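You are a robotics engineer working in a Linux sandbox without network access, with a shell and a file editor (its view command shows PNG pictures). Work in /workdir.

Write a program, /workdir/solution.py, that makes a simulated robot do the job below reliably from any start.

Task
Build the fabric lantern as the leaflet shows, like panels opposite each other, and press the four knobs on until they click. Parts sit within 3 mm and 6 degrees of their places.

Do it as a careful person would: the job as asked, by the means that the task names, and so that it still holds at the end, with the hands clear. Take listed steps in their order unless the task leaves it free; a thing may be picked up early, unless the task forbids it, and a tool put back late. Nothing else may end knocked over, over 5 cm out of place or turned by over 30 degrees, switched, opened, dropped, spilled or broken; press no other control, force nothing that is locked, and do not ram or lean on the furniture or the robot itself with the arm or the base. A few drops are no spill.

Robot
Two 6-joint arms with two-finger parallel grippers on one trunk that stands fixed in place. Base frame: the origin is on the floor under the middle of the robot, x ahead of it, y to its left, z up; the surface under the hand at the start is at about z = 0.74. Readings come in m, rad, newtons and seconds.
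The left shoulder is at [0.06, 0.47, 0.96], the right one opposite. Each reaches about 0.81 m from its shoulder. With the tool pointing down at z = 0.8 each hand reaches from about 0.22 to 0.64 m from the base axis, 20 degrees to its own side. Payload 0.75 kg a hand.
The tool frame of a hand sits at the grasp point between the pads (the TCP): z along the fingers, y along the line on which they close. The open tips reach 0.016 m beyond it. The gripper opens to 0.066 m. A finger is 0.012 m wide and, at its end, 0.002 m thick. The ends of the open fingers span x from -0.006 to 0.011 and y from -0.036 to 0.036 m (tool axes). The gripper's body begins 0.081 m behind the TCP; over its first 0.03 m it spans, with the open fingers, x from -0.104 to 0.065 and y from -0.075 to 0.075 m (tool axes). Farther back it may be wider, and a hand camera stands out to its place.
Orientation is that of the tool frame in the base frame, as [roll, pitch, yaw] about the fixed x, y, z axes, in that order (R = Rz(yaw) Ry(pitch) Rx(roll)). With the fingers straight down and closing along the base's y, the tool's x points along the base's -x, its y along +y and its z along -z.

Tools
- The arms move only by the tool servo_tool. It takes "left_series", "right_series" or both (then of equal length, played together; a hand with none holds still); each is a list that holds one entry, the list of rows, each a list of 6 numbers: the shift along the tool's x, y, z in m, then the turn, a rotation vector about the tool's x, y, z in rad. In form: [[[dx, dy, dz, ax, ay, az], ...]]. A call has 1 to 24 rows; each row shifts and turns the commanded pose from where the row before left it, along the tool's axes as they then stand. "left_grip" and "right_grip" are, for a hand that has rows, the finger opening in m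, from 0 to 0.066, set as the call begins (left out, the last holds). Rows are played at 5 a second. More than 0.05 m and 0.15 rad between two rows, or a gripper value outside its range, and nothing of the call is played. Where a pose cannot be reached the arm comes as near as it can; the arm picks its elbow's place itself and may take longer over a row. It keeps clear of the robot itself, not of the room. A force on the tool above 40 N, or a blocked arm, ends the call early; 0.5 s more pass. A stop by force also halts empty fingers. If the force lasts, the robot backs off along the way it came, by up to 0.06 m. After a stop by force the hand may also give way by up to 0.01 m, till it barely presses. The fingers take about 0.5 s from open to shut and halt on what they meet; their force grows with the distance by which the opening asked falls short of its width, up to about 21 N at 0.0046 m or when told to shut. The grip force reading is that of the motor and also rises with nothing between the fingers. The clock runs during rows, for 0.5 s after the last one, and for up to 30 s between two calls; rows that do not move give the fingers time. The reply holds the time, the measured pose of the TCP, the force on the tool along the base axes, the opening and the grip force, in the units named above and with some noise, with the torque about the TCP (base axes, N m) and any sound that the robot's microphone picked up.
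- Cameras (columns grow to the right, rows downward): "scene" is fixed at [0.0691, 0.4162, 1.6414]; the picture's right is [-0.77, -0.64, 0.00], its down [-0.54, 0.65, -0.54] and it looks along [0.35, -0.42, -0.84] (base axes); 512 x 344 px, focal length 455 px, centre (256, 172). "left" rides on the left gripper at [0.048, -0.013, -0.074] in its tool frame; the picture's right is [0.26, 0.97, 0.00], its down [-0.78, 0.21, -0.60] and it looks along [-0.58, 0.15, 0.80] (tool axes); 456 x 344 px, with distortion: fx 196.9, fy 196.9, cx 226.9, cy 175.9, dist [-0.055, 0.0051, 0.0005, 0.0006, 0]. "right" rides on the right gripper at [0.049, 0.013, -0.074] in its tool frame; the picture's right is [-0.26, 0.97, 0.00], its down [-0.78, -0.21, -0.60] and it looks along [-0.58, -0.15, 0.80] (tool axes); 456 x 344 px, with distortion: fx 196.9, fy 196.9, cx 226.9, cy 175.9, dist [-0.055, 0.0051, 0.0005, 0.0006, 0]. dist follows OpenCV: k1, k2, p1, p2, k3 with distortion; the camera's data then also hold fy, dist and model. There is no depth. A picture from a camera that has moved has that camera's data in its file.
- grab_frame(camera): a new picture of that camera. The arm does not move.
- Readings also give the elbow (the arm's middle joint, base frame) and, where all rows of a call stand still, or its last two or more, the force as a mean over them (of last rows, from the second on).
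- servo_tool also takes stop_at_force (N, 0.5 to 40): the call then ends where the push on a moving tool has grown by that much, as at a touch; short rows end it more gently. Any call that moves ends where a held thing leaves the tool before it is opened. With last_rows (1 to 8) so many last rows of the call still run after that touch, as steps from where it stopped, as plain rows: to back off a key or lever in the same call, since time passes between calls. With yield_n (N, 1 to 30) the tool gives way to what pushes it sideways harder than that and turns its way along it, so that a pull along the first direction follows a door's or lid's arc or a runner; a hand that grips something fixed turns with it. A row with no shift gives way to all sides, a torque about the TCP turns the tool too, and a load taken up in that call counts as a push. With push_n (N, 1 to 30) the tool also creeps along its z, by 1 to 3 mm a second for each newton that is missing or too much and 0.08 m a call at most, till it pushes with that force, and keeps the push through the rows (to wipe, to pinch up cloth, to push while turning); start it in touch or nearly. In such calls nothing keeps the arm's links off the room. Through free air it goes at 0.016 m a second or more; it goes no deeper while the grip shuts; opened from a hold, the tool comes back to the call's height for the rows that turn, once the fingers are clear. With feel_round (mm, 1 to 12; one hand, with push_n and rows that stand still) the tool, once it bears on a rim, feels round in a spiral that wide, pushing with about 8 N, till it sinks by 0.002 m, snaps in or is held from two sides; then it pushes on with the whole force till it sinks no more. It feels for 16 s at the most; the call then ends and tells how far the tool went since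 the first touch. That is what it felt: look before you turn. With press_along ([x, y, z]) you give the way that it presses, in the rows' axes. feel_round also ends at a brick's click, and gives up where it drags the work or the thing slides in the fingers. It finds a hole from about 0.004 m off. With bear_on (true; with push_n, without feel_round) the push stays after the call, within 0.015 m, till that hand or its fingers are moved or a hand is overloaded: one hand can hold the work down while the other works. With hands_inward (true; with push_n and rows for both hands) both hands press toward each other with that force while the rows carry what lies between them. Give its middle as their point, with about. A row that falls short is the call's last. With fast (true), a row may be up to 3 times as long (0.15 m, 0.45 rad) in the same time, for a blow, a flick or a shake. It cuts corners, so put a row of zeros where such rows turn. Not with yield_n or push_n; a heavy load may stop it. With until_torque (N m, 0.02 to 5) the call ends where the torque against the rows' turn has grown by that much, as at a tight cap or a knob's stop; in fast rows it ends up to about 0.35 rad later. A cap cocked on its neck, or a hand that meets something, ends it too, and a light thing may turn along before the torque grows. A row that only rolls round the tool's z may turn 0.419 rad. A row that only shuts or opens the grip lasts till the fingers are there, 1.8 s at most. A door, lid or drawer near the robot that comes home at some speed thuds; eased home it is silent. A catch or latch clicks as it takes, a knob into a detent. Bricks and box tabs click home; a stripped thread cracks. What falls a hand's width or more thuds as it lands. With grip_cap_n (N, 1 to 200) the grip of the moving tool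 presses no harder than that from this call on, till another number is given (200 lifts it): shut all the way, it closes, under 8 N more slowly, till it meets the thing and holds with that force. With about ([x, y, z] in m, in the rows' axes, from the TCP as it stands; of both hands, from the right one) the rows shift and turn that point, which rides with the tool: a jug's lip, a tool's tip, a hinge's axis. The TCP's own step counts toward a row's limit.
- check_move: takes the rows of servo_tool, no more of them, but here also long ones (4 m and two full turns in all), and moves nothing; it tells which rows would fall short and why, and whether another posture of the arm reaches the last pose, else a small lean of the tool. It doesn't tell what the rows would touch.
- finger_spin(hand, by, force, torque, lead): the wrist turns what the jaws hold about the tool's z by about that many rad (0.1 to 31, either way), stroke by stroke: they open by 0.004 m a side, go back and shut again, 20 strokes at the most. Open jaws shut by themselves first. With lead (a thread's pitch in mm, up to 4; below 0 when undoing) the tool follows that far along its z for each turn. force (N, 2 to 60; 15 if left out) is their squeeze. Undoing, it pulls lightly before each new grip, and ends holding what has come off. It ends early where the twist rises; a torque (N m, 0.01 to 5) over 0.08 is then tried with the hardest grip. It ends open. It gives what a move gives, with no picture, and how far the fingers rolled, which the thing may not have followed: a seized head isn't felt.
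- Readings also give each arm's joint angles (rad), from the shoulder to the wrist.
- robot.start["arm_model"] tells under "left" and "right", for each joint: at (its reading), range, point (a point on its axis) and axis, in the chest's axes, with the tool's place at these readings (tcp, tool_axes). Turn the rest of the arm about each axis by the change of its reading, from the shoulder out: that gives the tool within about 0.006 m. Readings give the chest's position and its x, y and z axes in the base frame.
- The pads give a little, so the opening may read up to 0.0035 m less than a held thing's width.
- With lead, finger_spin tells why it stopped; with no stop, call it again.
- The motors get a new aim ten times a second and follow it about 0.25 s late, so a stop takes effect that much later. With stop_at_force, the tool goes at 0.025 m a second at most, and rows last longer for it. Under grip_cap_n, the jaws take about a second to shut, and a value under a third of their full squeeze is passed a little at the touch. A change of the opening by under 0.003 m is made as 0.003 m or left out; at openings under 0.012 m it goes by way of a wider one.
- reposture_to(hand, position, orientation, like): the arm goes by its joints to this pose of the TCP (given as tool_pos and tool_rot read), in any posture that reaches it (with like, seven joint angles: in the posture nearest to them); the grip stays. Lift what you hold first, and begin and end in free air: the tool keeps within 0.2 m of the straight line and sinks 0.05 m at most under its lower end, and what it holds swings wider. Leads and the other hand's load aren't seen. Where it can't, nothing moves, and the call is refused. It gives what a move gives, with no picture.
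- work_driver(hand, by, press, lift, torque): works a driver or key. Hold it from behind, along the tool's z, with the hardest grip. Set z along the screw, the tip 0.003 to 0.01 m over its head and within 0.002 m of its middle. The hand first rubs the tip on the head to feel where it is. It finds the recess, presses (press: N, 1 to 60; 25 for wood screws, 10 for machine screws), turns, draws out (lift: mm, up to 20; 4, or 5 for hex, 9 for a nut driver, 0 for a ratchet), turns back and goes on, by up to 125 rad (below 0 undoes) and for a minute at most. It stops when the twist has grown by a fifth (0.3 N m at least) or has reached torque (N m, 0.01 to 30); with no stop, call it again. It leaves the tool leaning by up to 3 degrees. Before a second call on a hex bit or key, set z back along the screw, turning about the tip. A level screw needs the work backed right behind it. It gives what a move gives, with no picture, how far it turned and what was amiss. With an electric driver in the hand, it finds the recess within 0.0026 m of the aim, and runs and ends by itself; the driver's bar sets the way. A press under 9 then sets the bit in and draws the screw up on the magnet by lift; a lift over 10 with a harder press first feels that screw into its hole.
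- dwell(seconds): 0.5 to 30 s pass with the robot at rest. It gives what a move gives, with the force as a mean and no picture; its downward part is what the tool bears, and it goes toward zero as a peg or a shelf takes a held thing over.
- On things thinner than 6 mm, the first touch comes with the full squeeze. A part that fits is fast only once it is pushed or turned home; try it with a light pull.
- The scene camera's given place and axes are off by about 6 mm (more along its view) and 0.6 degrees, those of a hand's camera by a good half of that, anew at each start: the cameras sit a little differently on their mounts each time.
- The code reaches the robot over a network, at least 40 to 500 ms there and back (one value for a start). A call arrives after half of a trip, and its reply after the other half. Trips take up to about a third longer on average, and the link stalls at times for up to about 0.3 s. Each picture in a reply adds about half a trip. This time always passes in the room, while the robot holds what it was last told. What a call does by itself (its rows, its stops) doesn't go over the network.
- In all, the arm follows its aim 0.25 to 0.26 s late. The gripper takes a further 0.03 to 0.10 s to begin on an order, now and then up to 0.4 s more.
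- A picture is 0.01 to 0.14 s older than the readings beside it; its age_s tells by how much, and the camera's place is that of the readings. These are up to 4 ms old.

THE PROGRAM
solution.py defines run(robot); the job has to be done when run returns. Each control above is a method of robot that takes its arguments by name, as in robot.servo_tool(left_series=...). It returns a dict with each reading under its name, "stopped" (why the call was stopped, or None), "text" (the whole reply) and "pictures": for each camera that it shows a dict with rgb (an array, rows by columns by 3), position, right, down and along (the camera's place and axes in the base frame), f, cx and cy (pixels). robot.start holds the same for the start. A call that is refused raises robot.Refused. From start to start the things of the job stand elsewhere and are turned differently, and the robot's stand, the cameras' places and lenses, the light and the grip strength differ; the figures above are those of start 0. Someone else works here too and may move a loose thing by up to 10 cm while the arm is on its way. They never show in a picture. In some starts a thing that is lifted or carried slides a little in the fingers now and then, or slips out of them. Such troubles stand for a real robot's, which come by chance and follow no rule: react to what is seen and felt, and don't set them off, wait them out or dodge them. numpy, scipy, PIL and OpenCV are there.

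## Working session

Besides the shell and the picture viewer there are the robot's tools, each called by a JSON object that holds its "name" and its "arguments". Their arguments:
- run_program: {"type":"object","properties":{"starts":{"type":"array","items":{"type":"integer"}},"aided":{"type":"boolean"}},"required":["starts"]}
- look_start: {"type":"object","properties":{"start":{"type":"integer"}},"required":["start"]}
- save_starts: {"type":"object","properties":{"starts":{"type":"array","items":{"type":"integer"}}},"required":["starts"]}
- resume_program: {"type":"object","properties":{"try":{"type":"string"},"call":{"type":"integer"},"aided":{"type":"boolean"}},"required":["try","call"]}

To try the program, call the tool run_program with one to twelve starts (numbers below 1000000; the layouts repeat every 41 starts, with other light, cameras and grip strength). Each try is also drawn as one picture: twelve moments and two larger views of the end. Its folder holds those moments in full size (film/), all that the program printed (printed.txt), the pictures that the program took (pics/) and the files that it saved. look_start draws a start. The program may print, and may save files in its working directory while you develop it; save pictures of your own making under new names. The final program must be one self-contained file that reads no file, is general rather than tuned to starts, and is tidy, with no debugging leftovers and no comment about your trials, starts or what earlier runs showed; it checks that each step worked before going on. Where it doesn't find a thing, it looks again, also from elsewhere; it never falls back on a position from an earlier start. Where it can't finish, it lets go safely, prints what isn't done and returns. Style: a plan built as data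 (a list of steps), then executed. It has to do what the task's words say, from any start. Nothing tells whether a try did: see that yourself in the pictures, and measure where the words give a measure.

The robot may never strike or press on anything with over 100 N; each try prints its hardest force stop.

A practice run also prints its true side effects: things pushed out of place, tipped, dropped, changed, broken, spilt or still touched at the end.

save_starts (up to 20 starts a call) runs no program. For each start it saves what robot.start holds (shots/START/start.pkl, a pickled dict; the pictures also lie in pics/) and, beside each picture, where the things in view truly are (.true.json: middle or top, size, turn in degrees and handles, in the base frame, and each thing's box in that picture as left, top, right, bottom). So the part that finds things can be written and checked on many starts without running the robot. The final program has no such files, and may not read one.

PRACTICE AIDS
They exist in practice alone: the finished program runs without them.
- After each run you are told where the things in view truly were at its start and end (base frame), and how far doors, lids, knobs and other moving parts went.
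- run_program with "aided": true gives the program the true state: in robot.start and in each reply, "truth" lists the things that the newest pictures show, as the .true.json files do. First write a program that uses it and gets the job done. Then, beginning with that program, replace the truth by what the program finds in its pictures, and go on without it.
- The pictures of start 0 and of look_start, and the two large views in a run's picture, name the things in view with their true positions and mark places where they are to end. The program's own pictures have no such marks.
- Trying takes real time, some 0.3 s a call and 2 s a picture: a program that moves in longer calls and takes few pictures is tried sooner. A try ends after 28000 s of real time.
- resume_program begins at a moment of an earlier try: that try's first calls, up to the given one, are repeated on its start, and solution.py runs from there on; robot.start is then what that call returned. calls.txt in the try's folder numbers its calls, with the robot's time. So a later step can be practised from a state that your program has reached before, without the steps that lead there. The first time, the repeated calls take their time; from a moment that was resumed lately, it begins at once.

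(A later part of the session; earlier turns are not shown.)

```bash
cd /workdir; cat src/i_builder.py src/j_plan.py; cat dev/wrap.py dev/build.sh dev/lg.sh
```

```text
# ------------------------------------------------------------------------------------------------ skills

SITES = [(0.29, -0.07), (0.28, -0.05), (0.31, -0.07), (0.28, -0.03), (0.33, -0.06)]
LOOSE_KINDS = (CUP, CANDLE, KNOB, TOP)


class Seat:
    """The place of a part on the base: in mm from the base's middle, after so many quarter turns."""

    def __init__(self, kind, place, turns=0):
        self.kind, self.local = kind, turn_z(turns * QUARTER) @ pose(np.array(place) * MM)


class Builder:
    def __init__(self, robot):
        self.world = World()
        self.arms = [Arm(robot, self.world, name) for name in ("left", "right")]
        self.keep_clear, self.whim = [], 0.0
        for arm in self.arms:
            arm.see(robot.start["pictures"][arm.name])
        for arm in self.arms:
            arm.take_command()

    @property
    def base(self):
        return self.find(BASE)[0]

    # Looking

    def view(self, points, worth, distances):
        free = [arm for arm in self.arms if not arm.held]
        arm, q = plan_view(self.world, free, points, worth, distances)
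        if arm:
            arm.travel(q)
            arm.look()

    def scan(self):
        """Takes the picture that shows most of the table not seen lately."""
        if self.world.unseen.mean() < 0.04:
            self.world.unseen += 0.3
        unseen = self.world.unseen
        self.view(CELLS, lambda eye: unseen if eye is None else unseen * sharpness(eye, CELLS), (0.25, 0.42))

    def examine(self, *things):
        """Takes a close picture of the things; of posts and panels, of the sides that are still in doubt."""
        faces = []
        for thing in things:
            if thing.kind in (POST, *PANELS):
                sides = [k for k in range(4) if thing.identified or thing.clues[k % 2] <= thing.clues[k % 2 + 2]]
                faces += [thing.pose @ turn_z(side * QUARTER) @ pose((0.01, 0, height))
                          for side in (sides if thing.kind is POST else (1, 3)) for height in (0.04, 0.08, 0.12)]
            else:
                faces += [pose(point + [0, 0, MM]) @ turn_y(-QUARTER)
                          for point in apply(thing.pose, RANDOM.choice(thing.kind.points, 8))]
        points, normals = np.array(faces)[:, :3, 3], np.array(faces)[:, :3, 0]

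        def worth(eye):
            if eye is None:
                return np.ones(len(points))
            return np.clip(0.2 * ((eye - points) * normals).sum(1) / norm(eye - points, axis=1) ** 2, 0, 1) ** 2
        self.view(points, worth, (0.14, 0.3))

    def find(self, kind, count=1):
        """The things of a kind that are not built in, looked for until there are so many."""
        for attempt in range(30):
            things = [thing for thing in self.world.all(kind) if not thing.seat]
            doubtful = [thing for thing in things if thing.sightings < 2 or thing.misses >= 1 or not thing.identified]
            if len(things) - len(doubtful) >= count and (not doubtful or attempt > 8):
                return [thing for thing in things if thing not in doubtful]
            if doubtful and len(things) >= count:
                self.examine(*doubtful)
            else:
                self.scan()
        raise Trouble(f"no {kind.name} was found")

    def survey(self):
        for _ in range(12):
            if self.world.unseen.mean() > 0.14:
                self.scan()
        for kind, count in {**KIT, POST: 4, RED_PANEL: 2, CREAM_PANEL: 2}.items():
            self.find(kind, count)

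    # Handling

    def approach(self, carry):
        """Brings the open fingers around the thing, looking at it on the way."""
        _, thing, arm, grasp, goal = carry
        planned = thing.pose
        arm.other.make_way_for([body for T in stations(planned @ grasp, LIFT) for body in arm.bodies(arm.solve(T))])
        arm.grip(HANDLING[thing.kind].opening * MM)
        arm.travel(arm.solve(planned @ grasp @ up(-STANDOFF)))
        thing.loosen(*thing.play(0.5, 0.005))
        arm.look()
        if thing not in self.world.things or thing.misses >= 1 or norm((thing.pose - planned)[:3, 3]) > 0.012:
            raise Trouble(f"the {thing.kind.name} is not where it was")
        if norm((inv(thing.pose @ grasp) @ arm.hand.pose)[:2, 3]) > 3 * MM:
            arm.aim(thing.pose @ grasp @ up(-STANDOFF))
            arm.look()
        arm.aim(thing.pose @ grasp @ up(-6 * MM))
        for _ in range(3):
            arm.aim(thing.pose @ grasp)
            if norm((arm.hand.pose - thing.pose @ grasp)[:3, 3]) < 1.3 * MM:
                break

    def seize(self, carry):
        _, thing, arm, _, _ = carry
        handling = HANDLING[thing.kind]
        self.approach(carry)
        arm.grip(0)
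        if abs(arm.opening / MM + 1 - handling.width) > 2.5:
            self.let_go(arm, handling)
            thing.loosen(*thing.play(5, 0.05))
            thing.misses = 1
            raise Trouble(f"the fingers missed the {thing.kind.name}")
        grip = inv(thing.pose) @ arm.hand.pose @ GRIP_POINT
        off_centre = (inv(carry.grasp @ GRIP_POINT) @ grip)[1, 3]
        thing.attach(arm.hand, [MM, 0.4 * MM, MM, 0.02, 0.03, 0.02], GRIP_POINT @ pose((0, off_centre, 0)) @ inv(grip),
                     arm.hand.pose @ GRIP_POINT)
        arm.held, arm.held_opening, thing.seat = thing, arm.opening, None

    def pick(self, carry):
        self.seize(carry)
        carry.arm.aim(up(LIFT) @ carry.arm.hand.pose, carry.thing.local, touching=True)

    @staticmethod
    def let_go(arm, handling):
        arm.held = None
        arm.push(0)
        arm.grip(handling.opening * MM)
        arm.aim(arm.hand.pose @ up(-STANDOFF))

    @staticmethod
    def steer(thing, T, touching=False):
        thing.holder.aim(T @ inv(thing.local), thing.local, touching)

    def leave_on_table(self, thing, goal):
        arm = thing.holder
        place = pose((thing.pose - goal)[:3, 3] * [1, 1, 0]) @ goal
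        thing.attach(None, spread(0.1, 0.1, 0.001, 0), place)
        thing.loosen(*thing.play(3, 0.04))
        self.let_go(arm, HANDLING[thing.kind])
        arm.look()

    def look_at_load(self, arm, slide):
        """Looks at a held thing, which may have slid in the fingers by about so many mm."""
        arm.held.loosen(slide * np.array([MM, 0.1 * MM, MM, 0.004, 0.02, 0.004]), arm.hand.pose @ GRIP_POINT)
        arm.look()

    def set_aside(self, thing):
        """Puts a thing on a free spot from which it is easy to take."""
        room = Room(self.world, self.world.bodies(thing) + self.keep_clear, -np.inf)
        tall = Room(self.world, [t.body for t in self.world.all(POST, *PANELS) if t is not thing], -np.inf)
        bare = cv2.erode(np.uint8(self.world.is_table).reshape(GRID.shape[:2]), np.ones((3, 1)), borderValue=0)
        goals = []
        for cell in GRID[bare > 0]:
            body = Body(thing.kind, on_table(*cell[:2], heading(thing.pose)))
            spare, reach = room.clearance(body, 0.05), min(norm((cell - shoulder(side))[:2]) for side in (1, -1))
            if spare > 0.02 and reach < 0.58 and cell[0] > 0.24:
                goals.append((40 * (0.05 - spare) + 30 * (0.1 - tall.clearance(body, 0.1)) + norm(cell - thing.middle)
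                              + 10 * max(reach - 0.5, 0), body.pose))
        goals = sorted(goals, key=lambda goal: goal[0])
        for some in (goals[:6], goals[6::len(goals) // 16 + 1]):
            turned = [(cost, T) for cost, spot in some for T in turnings(thing.kind, spot)]
            if carry := plan_carry(self.world, thing, turned, LIFT, whim=self.whim):
                break
        else:
            raise Trouble(f"there is no way to move the {thing.kind.name}")
        arm = carry.arm
        self.pick(carry)
        self.carry_over(arm, carry.goal, LIFT)
        self.steer(thing, up(5 * MM) @ carry.goal)
        self.steer(thing, up(-2 * MM) @ carry.goal, touching=True)
        self.leave_on_table(thing, carry.goal)

    def carry_over(self, arm, goal, hover):
        T = goal @ inv(arm.held.local)
        arm.other.make_way_for([body for S in stations(T, hover) for body in arm.bodies(arm.solve(S))])
        arm.travel(arm.solve(up(hover) @ T))
        self.look_at_load(arm, 2)

    # The steps

    def bring_base(self):
        """Slides the base to where both arms reach all of it, with its x axis pointing away from the left arm."""
        sites = [on_table(x, y, np.arctan2(y - shoulder(1)[1], x - shoulder(1)[0])) for x, y in SITES]
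        for _ in range(12):
            base = self.base
            for site, turns in itertools.product(sites, range(4)):
                off = twist_of(inv(site) @ base.pose @ turn_z(turns * QUARTER))
                if norm(off[:2]) < 0.012 and abs(off[5]) < 0.12:
                    base.rename_sides(turn_z(turns * QUARTER))
                    self.keep_clear = [Body(WORK_SPACE, base.pose)]
                    return
            racks = [rack.body for rack in self.world.all(*RIDERS)]
            goals = [(3 * rank + abs(heading(inv(base.pose) @ T)), T) for rank, site in enumerate(sites)
                     for T in turnings(BASE, site) if abs(heading(inv(base.pose) @ T)) < 1.6]
            goals += [(cost + 15, pose(RANDOM.normal(0, 0.03, 3) * [1, 1, 0]) @ between(base.pose, T, RANDOM.uniform(0.3, 0.8)))
                      for cost, T in goals[:2] for _ in range(6)]
            goals = [(cost, T) for cost, T in goals if not any(self.blocks(rack, base, T) for rack in racks)]
            carry = plan_carry(self.world, base, goals, 0, slid=True, whim=self.whim)
            if carry is None:
                raise Trouble("there is no way to slide the base")
            lane = [between(base.pose, carry.goal, share) for share in np.linspace(0, 1, 6)]
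            self.keep_clear = [Body(WORK_SPACE, sites[0]), *(Body(BASE, T) for T in lane)]
            if in_way := [thing for thing in self.world.all(*LOOSE_KINDS) if self.blocks(thing.body, base, carry.goal)]:
                self.set_aside(max(in_way, key=lambda thing: thing.middle[2] + self.whim * RANDOM.random()))
                continue
            carry.arm.other.make_way_for([body for T in lane for body in carry.arm.bodies(carry.arm.solve(T @ carry.grasp))])
            self.seize(carry)
            self.steer(base, up(-MM) @ carry.goal, touching=True)
            self.leave_on_table(base, carry.goal)
        raise Trouble("the base did not come to its place")

    @staticmethod
    def blocks(body, base, goal):
        gaps = [gap(body, Body(BASE, between(base.pose, goal, share)), 0.02) for share in np.linspace(0, 1, 14)]
        return min(gaps) < min(0.014, gaps[0] - 2 * MM)

    def clear_work_space(self):
        for thing in self.world.all(KNOB, TOP):
            if gap(thing.body, self.base.body, 0.1) < (0.055 if thing.kind is KNOB else 0.015):
                self.set_aside(thing)

    def part_in(self, seat):
        return next((thing for thing in self.world.things if thing.seat is seat), None)

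    def choose(self, seat):
        """The carry that fills the seat. A post is chosen so that the others fit the remaining corners."""
        things, seats = self.find(seat.kind), [seat]
        if seat.kind is POST:
            seats += [other for other in POST_SEATS if other is not seat and not self.part_in(other)][:len(things) - 1]
        carries = [[plan_carry(self.world, thing, [(0, T) for T in turnings(seat.kind, self.base.pose @ each.local)],
                               HANDLING[seat.kind].hover * MM, whim=self.whim) for thing in things] for each in seats]
        chosen = linear_sum_assignment([[carry.cost if carry else 1000 for carry in row] for row in carries])[1][0]
        return things[chosen], carries[0][chosen]

    def fit(self, seat):
        """Brings a part to its seat and makes sure that it sits there."""
        for _ in range(3):
            thing, carry = self.choose(seat)
            if carry:
                break
            self.set_aside(thing)
        else:
            raise Trouble(f"there is no way to bring the {seat.kind.name} to its seat")
        arm, base, handling = carry.arm, self.base, HANDLING[seat.kind]
        local = inv(base.pose) @ carry.goal
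        self.pick(carry)
        self.carry_over(arm, base.pose @ local, handling.hover * MM)
        watcher = self.post_watcher(arm, base.pose @ local, handling)
        self.insert(thing, base, local, watcher)
        if seat.kind is KNOB:
            self.press(arm)
        thing.attach(base, spread(1, 1.5, 0.015, 0.02 * (seat.kind.folds > 0)))
        self.let_go(arm, handling)
        base.loosen(*base.play(0.5, 0.005))
        looks = self.world.looks
        for viewer in filter(None, (watcher, arm)):
            viewer.look()
        if thing.seen <= looks:
            self.examine(thing)
        off = twist_of(inv(local) @ thing.local)
        if thing.seen <= looks or norm(off[:3]) > 2.5 * MM or norm(off[3:5]) > 0.08:
            raise Trouble(f"the {seat.kind.name} does not sit in its place")
        thing.attach(base, spread(0.3, 0.15, 0.003, 0.025 * (seat.kind is POST) + 0.004), local)
        thing.seat = seat

    def post_watcher(self, arm, goal, handling):
        """Brings the other hand's camera to where it sees the held thing enter from the side."""
        thing, entry = arm.held, up((handling.entry + 3) * MM) @ goal
        foot = thing.kind.points[thing.kind.points[:, 2] < thing.kind.points[:, 2].min() + 0.012]
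        points = apply(entry, RANDOM.choice(foot, 40))
        bodies = [body for T in stations(goal @ inv(thing.local), handling.hover * MM)[:3] for body in arm.bodies(arm.solve(T))]

        def worth(eye):
            if eye is None:
                return np.ones(len(points))
            return np.minimum(norm(unit(eye - points)[:, :2], axis=1), 0.9) / norm(eye - points, axis=1).clip(0.14)
        watcher, q = plan_view(self.world, [arm.other], points, worth, (0.13, 0.3), [*bodies, Body(thing.kind, entry)])
        if watcher and q is not watcher.q:
            watcher.travel(q)
        return watcher

    def insert(self, thing, base, local, watcher):
        """Lowers the held thing to the pose local on the base, in light tries until it enters."""
        arm, handling = thing.holder, HANDLING[thing.kind]

        def lower(height, touching=False):
            self.steer(thing, up(height * MM) @ base.pose @ local, touching)

        def look():
            base.loosen(*base.play(0.2, 0.002))
            self.look_at_load(arm, 0.4)
            if watcher:
                watcher.look()

        def off():
            return (inv(base.pose @ local) @ thing.pose)[:3, 3] / MM

        if watcher:
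            watcher.look()
        if norm(off()[:2]) > 1.5:
            lower(handling.hover - 3)
        for attempt in range(12):
            lower(handling.entry + 4)
            if attempt % 2 == 0:
                look()
            if norm(off()[:2]) > 2:
                lower(handling.entry + 3)
            lower(handling.entry - 6, touching=True)
            if off()[2] < handling.entry - 3:
                break
        else:
            raise Trouble(f"the {thing.kind.name} did not enter")
        for depth in (2, 4, 7):
            if off()[2] > 1:
                lower(-depth, touching=True)

    def press(self, arm):
        clicks = arm.clicks
        for force in (10, 18, 26):
            arm.push(force)
            if arm.clicks > clicks:
                return

    def recover(self):
        """Frees the hands after a step has failed."""
        for arm in self.arms:
            if arm.held:
                thing = arm.held
                self.let_go(arm, HANDLING[thing.kind])
                self.world.forget(thing)

    def withdraw(self):
        for arm in self.arms:
            arm.park()


# -------------------------------------------------------------------------------------------------- plan

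Step = namedtuple("Step", "text action arguments", defaults=[()])
POST_TOP = BASE_TOP + POST_LENGTH
POST_SEATS = [Seat(POST, (-SOCKET, -SOCKET, BASE_TOP), turns) for turns in (1, 2, 0, 3)]
PLAN = [
    Step("find all parts", Builder.survey),
    Step("lay the base between the arms", Builder.bring_base),
    Step("set the cup into the base", Builder.fit, [Seat(CUP, (0, 0, 18))]),
    Step("set the candle into the cup", Builder.fit, [Seat(CANDLE, (0, 0, 21))]),
    Step("clear the space around the base", Builder.clear_work_space),
    *(Step(f"stand post {number} in its socket", Builder.fit, [seat]) for number, seat in enumerate(POST_SEATS, 1)),
    *(Step(f"slide {kind.name} {number} into the grooves", Builder.fit, [Seat(kind, (0, -SOCKET, BASE_TOP), side)])
      for kind, sides in ((RED_PANEL, (1, 3)), (CREAM_PANEL, (0, 2))) for number, side in enumerate(sides, 1)),
    Step("lay the top frame on the pins", Builder.fit, [Seat(TOP, (0, 0, POST_TOP), 1)]),
    *(Step(f"press knob {turns + 1} on", Builder.fit, [Seat(KNOB, (-SOCKET, -SOCKET, POST_TOP + PLATE), turns)])
      for turns in range(4)),
    Step("take the hands away", Builder.withdraw),
]
ATTEMPTS = 4


def carry_out(builder, step):
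    """Tries a step until it works; returns the last trouble if it never does."""
    for attempt in range(ATTEMPTS):
        builder.whim = attempt
        try:
            builder.recover()
            step.action(builder, *step.arguments)
            return None
        except Trouble as trouble:
            last = trouble
            print(f"{step.text}: {trouble}")
    return last


def run(robot):
    builder = Builder(robot)
    for number, step in enumerate(PLAN):
        if carry_out(builder, step):
            carry_out(builder, PLAN[-1])
            print("Not done: " + "; ".join(left.text for left in PLAN[number:-1]))
            return
    print("The lantern is built.")


# ==== dev wrapper ====
import pickle,sys,time,os,traceback
np.set_printoptions(suppress=True,linewidth=220,precision=1)
D=dict(t=0,n=0,depth=0,rec=[],b=None,pic=0,moves=[],truth=[]);FITS=[]
def log(*a): print('%6.1f c%d'%(D['t'],D['n']),' '*D['depth'],*a,flush=True)
def strip(o): return {k:({h:{a:b for a,b in d.items() if a!='rgb'} for h,d in v.items()} if k=='pictures' and v else v) for k,v in o.items()}
class Rec:
    def __init__(s,robot): s.r=robot;s.start=robot.start;s.Refused=robot.Refused;D['rec'].append(('start',{},robot.start))
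    def __getattr__(s,n):
        def f(**k):
            o=getattr(s.r,n)(**k);D['n']+=1;D['t']=o.get('t',D['t']);D['rec'].append((n,k,strip(o)));D['last']=o
            if o.get('truth'): D['truth']=o['truth']
            for line in o['text'].split('\n'):
                if any(x in line.lower() for x in('click','thud','sound','out of reach','stopped','heard','microphone','left the')): log('TEXT',line[:260])
            if o.get('stopped'): log('STOPPED',o['stopped'])
            return o
        return f
def short(x):
    if isinstance(x,Thing): return x.kind.name+str((x.middle*1e3).round())
    if isinstance(x,Carry): return '%s %s cost %.1f lean %.0f goal %s'%(short(x.thing),x.arm.name,x.cost,180-np.degrees(tilt(x.grasp)),(x.goal[:3,3]*1e3).round())
    if isinstance(x,(Arm,Kind)): return x.name
    if isinstance(x,Seat): return x.kind.name+str(x.local[:3,3]*1e3)
    if isinstance(x,(int,float,str,bool)): return str(x)
    return ''
def trace(c,*names):
    for n in names:
        if not hasattr(c,n): continue
        def mk(n,f,static):
            def g(*a,**k):
                log('>'+n,*[short(x) for x in a]);D['depth']+=1
                try: return f(*a,**k)
                finally: D['depth']-=1
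            return staticmethod(g) if static else g
        setattr(c,n,mk(n,getattr(c,n),isinstance(c.__dict__[n],staticmethod)))
def after(c,n):
    def deco(h):
        f=getattr(c,n)
        setattr(c,n,lambda *a,**k:h(f,*a,**k))
    return deco
def offs():
    if 'ins' not in D: return ''
    th,base,local=D['ins'];return 'OFF %s'%(twist_of(inv(base.pose@local)@th.pose)*1e3)
@after(Builder,'__init__')
def _(f,s,*a): D['b']=s;f(s,*a)
@after(Builder,'insert')
def _(f,s,th,base,local,*a,**k): D['ins']=th,base,local;return f(s,th,base,local,*a,**k)
@after(Builder,'fit')
def _(f,s,*a):
    try: return f(s,*a)
    finally: D.pop('ins',0)
@after(Matcher,'fit')
def _(f,s,*a,**k):
    m=f(s,*a,**k)
    if m: o,ok=s.last;FITS.append((s.kind,m,o,ok,s.picture.project(apply(m.pose,o.points))))
    return m
def overlay(rgb,fits,s=2):
    im=cv2.resize((255*(rgb[...,::-1]/255.)**.75).astype('u1'),None,fx=s,fy=s,interpolation=cv2.INTER_CUBIC)
    for k,m,o,f,px in fits:
        for u,ok,mat in zip(px,f,o.materials):
            cv2.circle(im,tuple(int(round(x)) for x in((u+.5)*s-.5)),1,((255,255,0) if mat==LIGHT else (0,255,0)) if ok else (255,0,255),-1)
        cv2.putText(im,'%s %.2f'%(k.name[:3],m.quality),tuple(int(x) for x in px.mean(0)*s),0,.45,(0,255,255))
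    return im
@after(World,'track')
def _(f,s,arm,p,th):
    n=len(FITS);f(s,arm,p,th)
    if FITS[n:]:
        best=max(FITS[n:],key=lambda x:x[1].quality);D['shown'].append(best)
        D['q'].append('%s%s%s:%s'%('*'*bool(th.holder),th.kind.name[:3] if 'rack' not in th.kind.name else 'RK','' if th.seen==s.looks else '!','/'.join('%.0f'%(100*x[1].quality) for x in FITS[n:])))
@after(World,'admit')
def _(f,s,*a):
    n=len(s.things);r=f(s,*a)
    if r: log('FOUND',short(s.things[n]),'tilt %.0f'%np.degrees(tilt(s.things[n].pose)));D['shown'].append(FITS[-1])
    return r
@after(Arm,'see')
def _(f,s,d):
    FITS.clear();D['q']=[];D['shown']=[];f(s,d)
    log('look',s.name[0],offs(),' '.join(D['q']))
    if not D.get('quiet'): cv2.imwrite('o%04d%s.jpg'%(D['n'],s.name[0]),overlay(d['rgb'],D['shown']),[1,88])
@after(Arm,'send')
def _(f,s,rows,**k):
    q0=s.q
    try: f(s,rows,**k)
    finally:
        o=D['last'];log('move',s.name[0],len(rows),(s.hand.pose@GRIP_POINT)[:3,3]*1e3,'F',np.array(o[s.name+'_wrist_force']),'open %.1f'%(s.opening*1e3),offs() if s.held else '')
@after(Arm,'drive')
def _(f,s,corners,pace=1.,touching=False):
    st=([s.q]+list(corners))[-2];f(s,corners,pace,touching)
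    D['moves'].append((s.side,st,corners[-1],s.command,s.q,touching,pace,s.held and s.held.kind.name,D['n']))
trace(Builder,'scan','examine','survey','seize','let_go','set_aside','carry_over','bring_base','clear_work_space','fit','insert','press','withdraw','post_watcher')
trace(Arm,'park','push','take_command','drop');trace(World,'forget')
_run=run
def run(robot):
    out=sys.stdout;sys.stdout=open('log.txt','w');t=time.time()
    try: _run(Rec(robot))
    except Exception: traceback.print_exc(file=sys.stdout)
    finally:
        log('real %.0f cpu %.0f'%(time.time()-t,time.process_time()));pickle.dump((D['rec'],D['moves']),open('rec2.pkl','wb'));sys.stdout=out
#!/bin/sh
# build.sh [final | python snippet to append]
cd /workdir
if [ "$1" = final ]; then cat src/*.py | grep -v 'self.last = ' > solution.py; else { cat src/*.py; } | sed 's/Builder\.\([a-z_]*\)\([,)]\)/(lambda *a: Builder.\1(*a))\2/' > solution.py; cat dev/wrap.py >> solution.py; echo "$1" >> solution.py; fi
python -c "import solution" && wc -l solution.py
#!/bin/sh
awk -v a=$2 -v b=$3 '{n=substr($2,2)+0; if(n>=a&&n<=b) print}' /workdir/runs/$1/log.txt | sed 's/^ *[0-9.]* //; s/  */ /g; s/\[ /[/g; s/\. / /g' | cut -c1-${4:-190}
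```

```bash
cd /workdir; cat src/d_frames.py src/e_finding.py
```

```text
# ------------------------------------------------------------------------------------- model of the scene

def spread(across, height, lean, yaw):
    """Standard deviations of a pose from lengths in mm and angles in rad."""
    return np.array([across * MM, across * MM, height * MM, lean, lean, yaw])


class Frame:
    """A pose relative to a parent frame, with its share of the filter's state."""

    def __init__(self, world, parent, local, deviation):
        self.world, self.parent, self.local = world, parent, local
        self.slot = world.allot(self, deviation)

    @property
    def pose(self):
        return self.parent.pose @ self.local if self.parent else self.local

    def own_motion(self):
        return np.eye(6)

    def motion(self):
        """The frame's twist in the robot's base frame for each entry of the state."""
        J = self.parent.motion() if self.parent else np.zeros((6, len(self.world.covariance)))
        J[:, self.slot] = adjoint(self.pose) @ self.own_motion()
        return J

    def correct(self, change):
        self.local = self.local @ nudge(change)

    def rides_on(self, frame):
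        return self is frame or (self.parent is not None and self.parent.rides_on(frame))

    def loosen(self, deviation, about=None):
        """Admits that the frame may have moved; the deviations hold in the world pose `about`."""
        A = np.diag(deviation) if about is None else adjoint(inv(self.pose) @ about) * deviation
        self.world.covariance[self.slot, self.slot] += A @ A.T

    def attach(self, parent, deviation, local=None, about=None):
        """Makes the frame ride on a new parent, where it is now or at the given local pose."""
        if local is None:
            local = inv(parent.pose) @ self.pose if parent else self.pose
        self.parent, self.local = parent, local
        self.world.fade(self, 0)
        self.loosen(deviation, about)


class Thing(Frame):
    def __init__(self, world, kind, parent, local, deviation):
        super().__init__(world, parent, local, deviation)
        self.kind, self.seen, self.sightings, self.misses = kind, -1, 0, 0
        self.clues, self.identified, self.seat = np.zeros(4), kind not in (POST, *PANELS), None

    @property
    def middle(self):
        return apply(self.pose, self.kind.middle)

    @property
    def body(self):
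        return Body(self.kind, self.pose)

    @property
    def holder(self):
        return next((arm for arm in self.world.arms if arm.held is self), None)

    def rename_sides(self, turn):
        """Turns the frame within the thing, which stays where it is, and so does what rides on it."""
        A, P = adjoint(inv(turn)), self.world.covariance
        self.local = self.local @ turn
        P[self.slot] = A @ P[self.slot]
        P[:, self.slot] = P[:, self.slot] @ A.T
        for rider in self.world.things:
            if rider.parent is self:
                rider.local = inv(turn) @ rider.local

    def play(self, shift, turn):
        """Deviations for a move within the support, and the pose in which they hold."""
        if self.parent:
            return spread(shift, shift, turn, turn * (self.kind.folds > 0)), self.pose @ pose(self.kind.middle)
        return spread(shift, 0, 0, turn * (self.kind.folds > 0 or tilt(self.pose) > 0.5)), pose(self.middle)


Outline = namedtuple("Outline", "points directions materials share")
Match = namedtuple("Match", "pose information quality count share")


def cast(bodies, rays):
    """What rays from the origin meet first: its nearness, body, material, normal and roughness."""
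    count = len(rays)
    near, owner, material = np.zeros(count), np.full(count, -1), np.full(count, GREEN)
    normal, rough = np.zeros((count, 3)), np.zeros(count, bool)
    directions = unit(rays)
    for number, (kind, T) in enumerate(bodies):
        eye = inv(T)[:3, 3]
        for solid in kind.solids:
            middle = apply(T, solid.middle)
            tangent = middle @ middle - solid.radius**2
            some = np.flatnonzero(directions @ middle > (np.sqrt(tangent) if tangent > 0 else -1))
            if len(some):
                nearness, normals = solid.hit(eye, rays[some] @ T[:3, :3])
                first = nearness > near[some]
                some = some[first]
                near[some], normal[some] = nearness[first], normals[first] @ T[:3, :3].T
                owner[some], material[some], rough[some] = number, solid.material, solid.rough
    return near, owner, material, normal, rough


def in_view(picture, camera, bodies, points):
    """The pixels of points for a camera pose, and whether each of them shows."""
    back = inv(camera)
    points = apply(back, points)
    pixels = picture.project(points)
    shows = picture.shows(pixels, 8) & (points[:, 2] > 0.02)
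    shows[shows] = cast([Body(kind, back @ T) for kind, T in bodies], points[shows])[0] < 1.001
    return pixels, shows


class Matcher:
    """Fits one shape to a picture. All poses are in the camera's frame; others are the bodies around it."""

    def __init__(self, picture, upward, kind, others, riders=()):
        self.picture, self.upward, self.kind, self.others, self.riders = picture, upward, kind, others, riders

    def bodies(self, X):
        return [Body(self.kind, X), *(Body(kind, X @ T) for kind, T in self.riders), *self.others]

    def place(self, X, points, directions):
        """The pixels of edge points and the normals of the edges there."""
        pixels = self.picture.project(apply(X, points))
        along = unit(self.picture.project(apply(X, points + 1e-5 * directions)) - pixels)
        return pixels, along[:, ::-1] * [1, -1]

    def outline(self, X):
        """Points on those edges that should show; their material lies against the normal."""
        eye = inv(X)[:3, 3]
        ends = np.vstack([solid.edges_from(eye) for solid in self.kind.solids if not solid.rough])
        sights = unit(ends - eye)
        length = norm(sights[:, 1] - sights[:, 0], axis=1) * self.picture.focal
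        counts = np.where(length > 0.7, np.maximum(length / 3, 1), 0).astype(int)
        if not counts.any():
            return None
        shares = np.concatenate([(np.arange(n) + 0.5) / n for n in counts if n])
        starts, spans = np.repeat(ends[:, 0], counts, 0), np.repeat(ends[:, 1] - ends[:, 0], counts, 0)
        points, directions = starts + shares[:, None] * spans, unit(spans)
        unhidden = cast([Body(self.kind, X)], apply(X, points))[0] < 1.002
        pixels, normals = self.place(X, points, directions)
        keep = unhidden & self.picture.shows(pixels) & (apply(X, points)[:, 2] > 0.02)
        if keep.sum() < 6:
            return None
        points, directions, pixels, normals = points[keep], directions[keep], pixels[keep], normals[keep]
        probes = np.vstack([pixels + k * normals for k in (-2, -0.5, 0.5, 2)])
        near, owner, material, facing, rough = (
            a.reshape(4, len(points), *a.shape[1:]) for a in cast(self.bodies(X), self.picture.rays(probes)))
        depth = apply(X, points)[:, 2]
        clear = ~((owner > 0) & (near * (depth - 0.008) > 1)).any(0)
        shade = np.where(facing.any(2), 0.6 + 0.4 * (facing @ self.upward), 0.2)
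        even = (material[0] == material[1]) & (material[2] == material[3]) & ~rough.any(0)
        border = (material[1] != material[2])
        step = shade[1] - shade[2]
        crease = ~border & (abs(step) > 0.3) & (abs(shade[0] - shade[3] - step) < 0.2)
        flip = np.where(border, owner[1] != 0, step < 0)
        materials = np.where(border, np.where(flip, material[2], material[1]), LIGHT)
        directions[flip] *= -1
        keep = clear & even & (border | crease) & (owner[1:3] == 0).any(0)
        if keep.sum() < 6:
            return None
        return Outline(points[keep], directions[keep], materials[keep], clear.sum() / unhidden.sum())

    def slopes(self, X, points, normals):
        """How far each point moves along its normal, in pixels, for each twist of the shape."""
        moved = np.array([apply(X @ nudge(step), points) for step in np.vstack([np.zeros(6), 1e-6 * np.eye(6)])])
        pixels = self.picture.project(moved)
        return ((pixels[1:] - pixels[0]) * normals).sum(2).T * 1e6

    def search(self, X, outline, covariance):
        """The twist, drawn from ever narrower distributions, that lays the outline on its material."""
        some = RANDOM.permutation(len(outline.points))[:100]
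        points, materials = outline.points[some], outline.materials[some]
        _, normals = self.place(X, points, outline.directions[some])
        root = np.linalg.cholesky(covariance)
        slopes = self.slopes(X, points, normals) @ root
        draws = np.vstack([np.zeros(6), 1.3 * RANDOM.normal(size=(500, 6))])
        width = np.sqrt((slopes**2).sum(1).mean())
        for _ in range(2 + int(np.log2(max(width, 1)))):
            twists = draws @ root.T
            moved = points + twists[:, None, :3] + np.cross(twists[:, None, 3:], points)
            pixels = self.picture.project(np.float32(apply(X, moved)))
            falls = [self.picture.cue(materials, pixels - k * normals) - self.picture.cue(materials, pixels + k * normals)
                     for k in (1.5, np.clip(width / 2, 3, 8))]
            score = np.clip(falls, -0.2, 0.8).mean((0, 2)) - 0.004 * (draws**2).sum(1)
            best = draws[np.argsort(-score)[:10]]
            width /= 2
            narrow = np.linalg.inv(4 * np.eye(6) + slopes.T @ slopes * 6 / len(slopes) / width**2)
            draws = np.vstack([best, best.repeat(20, 0) + RANDOM.normal(size=(200, 6)) @ np.linalg.cholesky(narrow).T])
        return root @ best[0]

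    def fit(self, X, covariance):
        """The best match near the pose X, or None where too little of the shape can be seen."""
        outline = self.outline(X)
        if outline is None:
            return None
        covariance = covariance + 1e-12 * np.eye(6)
        normals = self.place(X, *outline[:2])[1]
        slopes = self.slopes(X, outline.points, normals)
        twist = np.zeros(6)
        if ((slopes @ covariance) * slopes).sum(1).mean() > 1:
            twist = self.search(X, outline, covariance)
            outline = self.outline(X @ nudge(twist)) or outline
        prior = np.linalg.inv(covariance)
        for reach in (3, 2, 1.5):
            pixels, normals = self.place(X @ nudge(twist), *outline[:2])
            offset, strength = self.picture.find_edges(pixels, normals, outline.materials, reach)
            slopes, change = self.slopes(X @ nudge(twist), outline.points, normals), np.zeros(6)
            for scale in np.array([1, 0.6, 0.4, 0.3]) * reach:
                miss = offset - slopes @ change
                weight = strength**2 / (strength**2 + 15**2) / (1 + (miss / scale) ** 2) ** 2 / 0.5**2
                information = slopes.T * weight @ slopes
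                change = np.linalg.solve(prior + information, slopes.T @ (weight * offset) - prior @ twist)
            twist = twist_of(nudge(twist) @ nudge(change))
        worth = np.where(outline.materials == LIGHT, 0.3, 1)
        found = (strength > 0) & (abs(offset - slopes @ change) < 1)
        self.last = outline, found
        return Match(X @ nudge(twist), information, worth[found].sum() / worth.sum(), worth.sum(), outline.share)

    def likeness(self, X):
        """How well the picture's colours agree within the shape's outline, and how well around it."""
        pixels = self.picture.project(apply(X, self.kind.points))
        pixels = RANDOM.uniform(*np.clip([pixels.min(0) - 6, pixels.max(0) + 6], 0, self.picture.size - 1), (600, 2))
        _, owner, material, _, rough = cast(self.bodies(X), self.picture.rays(pixels))
        cue = self.picture.cue(material, pixels)
        return [cue[part].sum() / max(part.sum(), 1) for part in ((owner == 0) & ~rough, owner < 0)]


# ---------------------------------------------------------------------------------------- finding things

KIT = {TOP: 1, BASE: 1, PANEL_RACK: 1, POST_RACK: 1, CUP: 1, CANDLE: 1, KNOB: 4}
RIDERS = {POST_RACK: [Body(POST, pose((x * MM, 0, 24 * MM))) for x in (-78, -26, 26, 78)],
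          PANEL_RACK: [Body(kind, pose((x * MM, 0, 6 * MM), (0, 0, QUARTER)))
                       for kind, x in zip(2 * PANELS, (-72, -24, 24, 72))]}
AREA = np.array([[0.17, -0.66], [0.70, 0.56]])
GRID = np.array([[(x, y, TABLE) for y in np.arange(*AREA[:, 1], 0.025)] for x in np.arange(*AREA[:, 0], 0.025)])
CELLS = GRID.reshape(-1, 3)


class Template:
    """A resting shape in rough: groups of points of one material each, and a ring of table around them."""

    def __init__(self, kind, rest):
        self.kind, self.rest = kind, rest
        steps = np.linspace(-1, 1, 40) * (kind.radius + 0.012)
        spots = np.array(list(itertools.product(steps, steps, [0]))) + apply(rest, kind.middle) * [1, 1, 0]
        near, _, material, _, rough = cast([Body(kind, up(-50) @ rest)], spots - [0, 0, 50])
        inner = spots[near > 0] + np.outer(50 - 50 / near[near > 0], [0, 0, 1])
        groups = [(m, inner[material[near > 0] == m]) for m in set(material[(near > 0) & ~rough])]
        for rider in {rider for rider, _ in RIDERS.get(kind, ())}:
            groups.append((rider.solids[-1].material, [T[:3, 3] + [0, 0, z * MM] for z in range(70, 130, 5)
                                                       for other, T in RIDERS[kind] if other is rider]))
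        distance = cdist(spots[:, :2], inner[:, :2])
        ring = np.flatnonzero(abs(distance.min(1) - 0.006 - 0.04 * kind.radius) < 0.002 + 0.02 * kind.radius)
        ring = RANDOM.choice(ring, 24, replace=False)
        raised = spots[ring] + inner[distance[ring].argmin(1)] * [0, 0, 1]
        self.points = np.vstack([spots[ring], raised, *(RANDOM.choice(points, 24) for _, points in groups)])
        self.materials = np.repeat([GREEN, GREEN, *(m for m, _ in groups)], 24)

    @staticmethod
    def placed(points, places):
        """Points of the shape when it lies at places, each given as x, y and yaw."""
        turned = (points[..., 0] + 1j * points[..., 1]) * np.exp(1j * places[..., 2])
        return np.stack(np.broadcast_arrays(turned.real + places[..., 0], turned.imag + places[..., 1],
                                            points[..., 2] + TABLE), -1)

    def score(self, picture, camera, free, places):
        pixels = picture.project(np.float32(apply(inv(camera), self.placed(self.points, places[:, None]))))
        cue, bare = picture.cue(self.materials, pixels), sample(picture.cues[GREEN], pixels)
        cue = np.where(self.materials == GREEN, cue, 0.1 + 0.7 * cue + 0.2 * (1 - bare))
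        cue = np.where(picture.shows(pixels) & (sample(free, pixels) > 0), cue, 0.35).reshape(len(places), -1, 24)
        ring, groups = cue[:, :2].max(1).mean(1), cue[:, 2:].mean(2)
        inside = np.all((places[:, :2] > AREA[0]) & (places[:, :2] < AREA[1]), 1)
        return inside * ring**0.4 * groups.prod(1) ** (0.6 / groups.shape[1])

    def guesses(self, picture, camera, free, most):
        """Poses on the table at which the shape covers free pixels of its colour, the best first."""
        material = self.kind.solids[0].material
        near_table = cv2.dilate(np.uint8(picture.cues[GREEN] > 0.6), np.ones((21, 21)))
        pixels = np.argwhere((picture.cues[material] > 0.6) & free & near_table)[:, ::-1]
        if len(pixels) < 12:
            return
        rays = picture.rays(RANDOM.choice(pixels, 2000)) @ camera[:3, :3].T
        places = np.outer(RANDOM.uniform(-np.pi, np.pi, 2000), [0, 0, 1])
        anchors = self.placed(RANDOM.choice(self.points[self.materials == material], 2000), places) - camera[:3, 3]
        places[:, :2] = (rays * (anchors[:, 2:] / np.minimum(rays[:, 2:], -1e-3)) - anchors)[:, :2]
        scores = self.score(picture, camera, free, places)
        for _ in range(most):
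            if scores.max() < 0.4:
                return
            place = places[scores.argmax()]
            scores[norm((places - place)[:, :2], axis=1) < 0.025] = 0
            for width in (0.2, 0.15, 0.1, 0.06, 0.03):
                tries = place + width * RANDOM.normal(size=(100, 3)) * [self.kind.radius, self.kind.radius, 1]
                tries[0] = place
                results = self.score(picture, camera, free, tries)
                place = tries[results > results.max() - 0.01].mean(0)
            if results.max() > 0.52:
                yield on_table(*place) @ self.rest


def groove_clues(picture, camera, bodies, T):
    """For each side of a post: +1 where a dark groove shows, -1 where the side is plain, else 0."""
    strips = MM * np.array([[9.2, y, z] for z in range(15, 136, 8) for y in np.linspace(-6, 6, 9)])
    clues = np.zeros(4)
    for side in range(4):
        pixels, shows = in_view(picture, camera, bodies, apply(T @ turn_z(side * QUARTER), strips))
        pixels = pixels.reshape(-1, 9, 2)[shows.reshape(-1, 9).all(1)]
        if len(pixels) > 4:
            across = unit(pixels[-1, 4] - pixels[0, 4])[::-1] * [1, -1]
            if abs((pixels[:, -1] - pixels[:, 0]) @ across).mean() > 5.5:
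                light = sample(picture.cues[LIGHT], pixels).mean(0)
                clues[side] = np.sign(min(light[:3].max(), light[6:].max()) - light[3:6].min() - 0.13)
    return clues


def fabric_clue(picture, camera, bodies, T):
    """Up to +1 where a panel's fabric shows red, down to -1 where it shows cream."""
    spots = MM * np.array(list(itertools.product(range(-24, 25, 12), (-1, 1), range(30, 115, 14))))
    pixels, shows = in_view(picture, camera, bodies, apply(T, spots))
    if shows.sum() < 10 or cv2.contourArea(cv2.convexHull(np.float32(pixels[shows]))) < 150:
        return 0
    return (sample(picture.cues[RED], pixels[shows]) - sample(picture.cues[CREAM], pixels[shows])).mean()
```

```bash
cd /workdir; cat src/f_world.py; ls runs | tail -20; cat /tmp/x.py | head -80
```

```text
# ------------------------------------------------------------------------------------------------- world

class World:
    """All frames with their joint covariance, and the things that are known to be there."""

    def __init__(self):
        self.covariance = np.zeros((0, 0))
        self.frames, self.things, self.arms = [], [], []
        self.templates = [Template(kind, np.eye(4)) for kind in KIT]
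        self.unseen = np.ones(len(CELLS))
        self.is_table, self.is_paper = np.zeros((2, len(CELLS)), bool)
        self.leaflet = CELLS[:0]
        self.looks = 0

    def allot(self, frame, deviation):
        slot = slice(len(self.covariance), len(self.covariance) + len(deviation))
        self.covariance = np.pad(self.covariance, (0, len(deviation)))
        self.covariance[slot, slot] = np.diag(np.square(deviation))
        self.frames.append(frame)
        return slot

    def fade(self, frame, keep):
        self.covariance[frame.slot] *= keep
        self.covariance[:, frame.slot] *= keep

    def add(self, kind, parent, local, deviation, about=None):
        thing = Thing(self, kind, parent, local, np.zeros(6))
        thing.loosen(deviation, about)
        self.things.append(thing)
        return thing

    def forget(self, thing):
        """Gives a thing up as lost; the search for it will begin around its last place."""
        self.things = [other for other in self.things if not other.rides_on(thing)]
        self.unseen = np.maximum(self.unseen, 0.1 + np.exp(-(norm((CELLS - thing.middle)[:, :2], axis=1) / 0.13) ** 2))

    def all(self, *kinds):
        return [thing for thing in self.things if thing.kind in kinds]

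    def bodies(self, *leave_out):
        return [thing.body for thing in self.things if not any(map(thing.rides_on, leave_out))]

    def relation(self, frame, viewer):
        """The frame's pose as the viewer has it, that pose's slopes by the state, and its covariance."""
        H = adjoint(inv(frame.pose)) @ (frame.motion() - viewer.motion())
        return inv(viewer.pose) @ frame.pose, H, H @ self.covariance @ H.T

    def absorb(self, frame, camera, match):
        """The Kalman update for a measured pose of the frame in the camera."""
        floor = np.diag(np.repeat([0.0005 * norm(match.pose[:3, 3]), 0.001], 3) ** 2)
        information = np.linalg.solve(np.eye(6) + match.information @ floor, match.information)
        total = np.zeros(len(self.covariance))
        for _ in range(3):
            X, H, S = self.relation(frame, camera)
            gain = self.covariance @ H.T @ np.linalg.solve(np.eye(6) + information @ S, information)
            change = gain @ (twist_of(inv(X) @ match.pose) + H @ total) - total
            total += change
            for each in self.frames:
                each.correct(change[each.slot])
            if abs(change).max() < 0.004:
                break
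        self.covariance -= gain @ (H @ self.covariance)
        self.covariance = (self.covariance + self.covariance.T) / 2

    def scene(self, arm, leave_out=None):
        """All that the arm's camera may see."""
        return [t.body for t in self.things if t is not leave_out] + arm.bodies()[:1] + arm.other.bodies()

    def matcher(self, arm, picture, kind, leave_out=None, riders=()):
        back = inv(arm.camera.pose)
        return Matcher(picture, back[:3, 2], kind, [Body(k, back @ T) for k, T in self.scene(arm, leave_out)], riders)

    def track(self, arm, picture, thing):
        """Measures a known thing anew, or counts a miss where it should show and does not."""
        if thing.kind in PANELS and not thing.identified:
            self.read_fabric(arm, picture, thing)
        X, _, S = self.relation(thing, arm.camera)
        matcher = self.matcher(arm, picture, thing.kind, thing)
        match = matcher.fit(X, S)
        if match is None or match.count < 8:
            return
        if match.quality < 0.7:
            play, about = thing.play(7, 0.08)
            A = adjoint(inv(thing.pose) @ about) * play
            wider = matcher.fit(X, S + A @ A.T)
            if wider.quality > max(0.7, match.quality + 0.2) and wider.share > 0.3:
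                thing.loosen(play, about)
                match = wider
        if match.quality > 0.55 + 0.25 * (match.share < 0.3):
            self.absorb(thing, arm.camera, match)
            thing.seen, thing.sightings, thing.misses = self.looks, thing.sightings + 1, 0
            if thing.kind is POST and not thing.identified:
                self.read_grooves(arm, picture, thing)
        elif match.share > 0.5 and match.quality < 0.4:
            thing.misses += 1 if matcher.likeness(X)[0] < 0.4 else 0.3

    def read_fabric(self, arm, picture, panel):
        panel.clues += fabric_clue(picture, arm.camera.pose, self.scene(arm), panel.pose)
        if abs(panel.clues[0]) > 0.2:
            panel.kind = RED_PANEL if panel.clues[0] > 0 else CREAM_PANEL
        panel.identified = abs(panel.clues[0]) > 0.9

    def read_grooves(self, arm, picture, post):
        clues = post.clues + groove_clues(picture, arm.camera.pose, self.scene(arm), post.pose)
        turns = max(range(4), key=lambda k: np.roll(clues, -k) @ [1, 1, -1, -1])
        post.rename_sides(turn_z(turns * QUARTER))
        post.clues = np.roll(clues, -turns)
        post.identified = min(post.clues[:2] - post.clues[2:]) > 0

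    def unexplained(self, arm, picture):
        """A mask of the pixels that show nothing known."""
        grid = np.dstack(np.meshgrid(*(np.arange(1.5, size, 4) for size in picture.size)))
        near = cast(self.matcher(arm, picture, None).others, picture.rays(grid.reshape(-1, 2)))[0]
        free = cv2.resize(np.uint8(near == 0).reshape(grid.shape[:2]), picture.size, interpolation=cv2.INTER_NEAREST)
        return cv2.erode(free, np.ones((3, 3)))

    def admit(self, arm, picture, kind, T):
        """Adds a thing near the guessed pose if the picture bears it out."""
        deviation = spread(3 + 0.06 * kind.radius / MM, 0.1, 0.001, 0.1 * (kind.folds > 0 or tilt(T) > 0.5))
        about = pose(apply(T, kind.middle))
        A, H = adjoint(inv(T) @ about) * deviation, adjoint(inv(T)) @ arm.camera.motion()
        matcher = self.matcher(arm, picture, kind, riders=RIDERS.get(kind, ()))
        X = inv(arm.camera.pose) @ T
        S = H @ self.covariance @ H.T + 100 * A @ A.T
        sideways = matcher.slopes(X, np.array([kind.middle] * 2), np.eye(2))
        held = np.vstack([sideways / norm(sideways @ A, axis=1)[:, None], 10 * adjoint(T)[5]])
        S -= S @ held.T @ np.linalg.solve(np.eye(3) + held @ S @ held.T, held @ S)
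        match = matcher.fit(X, (S + S.T) / 2)
        if match is None or match.quality < 0.7 or match.share < 0.5:
            return False
        within, around = matcher.likeness(match.pose)
        if within + match.quality < 1.6 + 0.1 * (kind in RIDERS) or around < 0.65:
            return False
        if any(gap(Body(kind, T), body, 0) < -8 * MM for body in self.bodies()):
            return False
        thing = self.add(kind, None, T, 10 * deviation * [1, 1, 0.1, 0.1, 0.1, 0.5], about)
        self.absorb(thing, arm.camera, match)
        thing.seen, thing.sightings = self.looks, 1
        for rider, local in RIDERS.get(kind, ()):
            lean = [0, 0, 0, 0.05 * (rider in PANELS), 0, 0]
            self.add(rider, thing, local, spread(1.2, 0.3, 0.004, 0.02) + lean)
        return True

    def discover(self, arm, picture):
        free = None
        for template in self.templates:
            missing = KIT.get(template.kind, 4) - len(self.all(template.kind))
            if missing > 0:
                free = self.unexplained(arm, picture) if free is None else free
                for T in template.guesses(picture, arm.camera.pose, free, missing + 2):
                    if missing and self.admit(arm, picture, template.kind, T):
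                        missing, free = missing - 1, None

    def observe(self, arm, picture):
        self.looks += 1
        if arm.opening > 15 * MM:
            X, _, S = self.relation(arm.hand, arm.camera)
            match = Matcher(picture, np.zeros(3), finger_shapes(FINGER_EDGES, arm.opening, False), []).fit(X, S)
            if match and match.quality > 0.4:
                arm.finger_looks += 1
                self.absorb(arm.hand, arm.camera, match._replace(information=match.information / arm.finger_looks))
        eye = arm.camera.pose[:3, 3]
        for thing in sorted(self.things, key=lambda t: norm(t.middle - eye) / t.kind.radius):
            self.track(arm, picture, thing)
        for thing in self.things:
            built_in = any(part.seat and part.rides_on(thing) for part in self.things)
            if thing.misses >= 2 - (thing.sightings == 1) and not built_in and not thing.holder:
                self.forget(thing)
        self.discover(arm, picture)
        pixels, shows = in_view(picture, arm.camera.pose, self.scene(arm), CELLS)
        self.unseen *= 1 - shows * sharpness(eye, CELLS)
        self.is_table |= shows & (sample(picture.cues[GREEN], pixels) > 0.8)
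        self.is_paper |= shows & (sample(picture.cues[WHITE], pixels) > 0.7)
        paper = np.uint8(self.is_paper & ~self.is_table & (CELLS[:, 0] > 0.55)).reshape(GRID.shape[:2])
        self.leaflet = GRID[cv2.morphologyEx(paper, cv2.MORPH_OPEN, np.ones((1, 3))) > 0]


def sharpness(eye, cells):
    """The chance that a small thing on these cells of the table is noticed from the eye."""
    return np.clip(2.2 - 4 * norm(cells - eye, axis=1), 0, 0.75)


class Room:
    """What a moving arm has to keep clear of: bodies, the robot's stand, a floor and the leaning leaflet."""

    def __init__(self, world, bodies, floor=TABLE):
        self.bodies, self.floor, self.leaflet = [*bodies, Body(STAND, on_table(0, 0))], floor, world.leaflet[:, :2]
        self.middles = np.array([apply(T, kind.middle) for kind, T in self.bodies])
        self.radii = np.array([kind.radius for kind, _ in self.bodies])

    def clearance(self, body, enough):
        points = apply(body.pose, body.kind.points)
        enough = min(enough, points[:, 2].min() - self.floor)
        feet = points[:, :2] - np.outer(points[:, 2] - TABLE, [0.55, 0])
        enough = min(enough, cdist(feet[feet[:, 0] > 0.53], self.leaflet).min(initial=1) - 0.015)
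        distances = norm(self.middles - apply(body.pose, body.kind.middle), axis=1) - self.radii - body.kind.radius
        for number in np.flatnonzero(distances < max(enough, 0)):
            enough = gap(body, self.bodies[number], enough)
        return enough
006_start0
007_start14
007_start55
008_start55
009_start55
010_start2
011_start10
011_start19
011_start2
011_start24
012_start19
012_start3
013_start3
014_start3
015_start0
015_start1
015_start2
015_start3
016_start3
017_start3
def _run(r):
    global log
    log=lambda *a:None
    b=Builder(r);a=b.arms[1];sd=-1
    T=pose(shoulder(sd)*[1,1,0],(0,0,-.1))@pose((.45,0,1.04))@TOOL_DOWN
    a.drive([inverse(sd,T)]);a.push(0);OUT=[];Z=[[0.]*6]
    def ramp(name,d,n,parts=1,**k):
        X=[];c=a.command.copy()
        for i in range(n):
            R=[]
            for p in range(parts): R+=a.rows_to(a.command+np.array(d)*1e-3/parts)
            a.send(R+Z,**k);X.append(np.r_[a.command-c,a.q-a.command,D['last']['right_wrist_force'],D['last']['right_torque']]*1e3)
        OUT.append((name,np.array(X)));a.push(0)
    ramp('j4 +1',[0,0,0,0,1,0],45)
    ramp('j4 -3',[0,0,0,0,-3,0],25)
    ramp('j4 +6',[0,0,0,0,6,0],15)
    ramp('j1 +1',[0,1,0,0,0,0],40)
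    ramp('j1 -4',[0,-4,0,0,0,0],20)
    ramp('j3 +2',[0,0,0,2,0,0],25)
    ramp('j0 +1',[1,0,0,0,0,0],25)
    ramp('j5 +4',[0,0,0,0,0,4],25)
    ramp('j5 +30 j4 +1',[0,0,0,0,1,30],15)
    pickle.dump(OUT,open('out.pkl','wb'))
```

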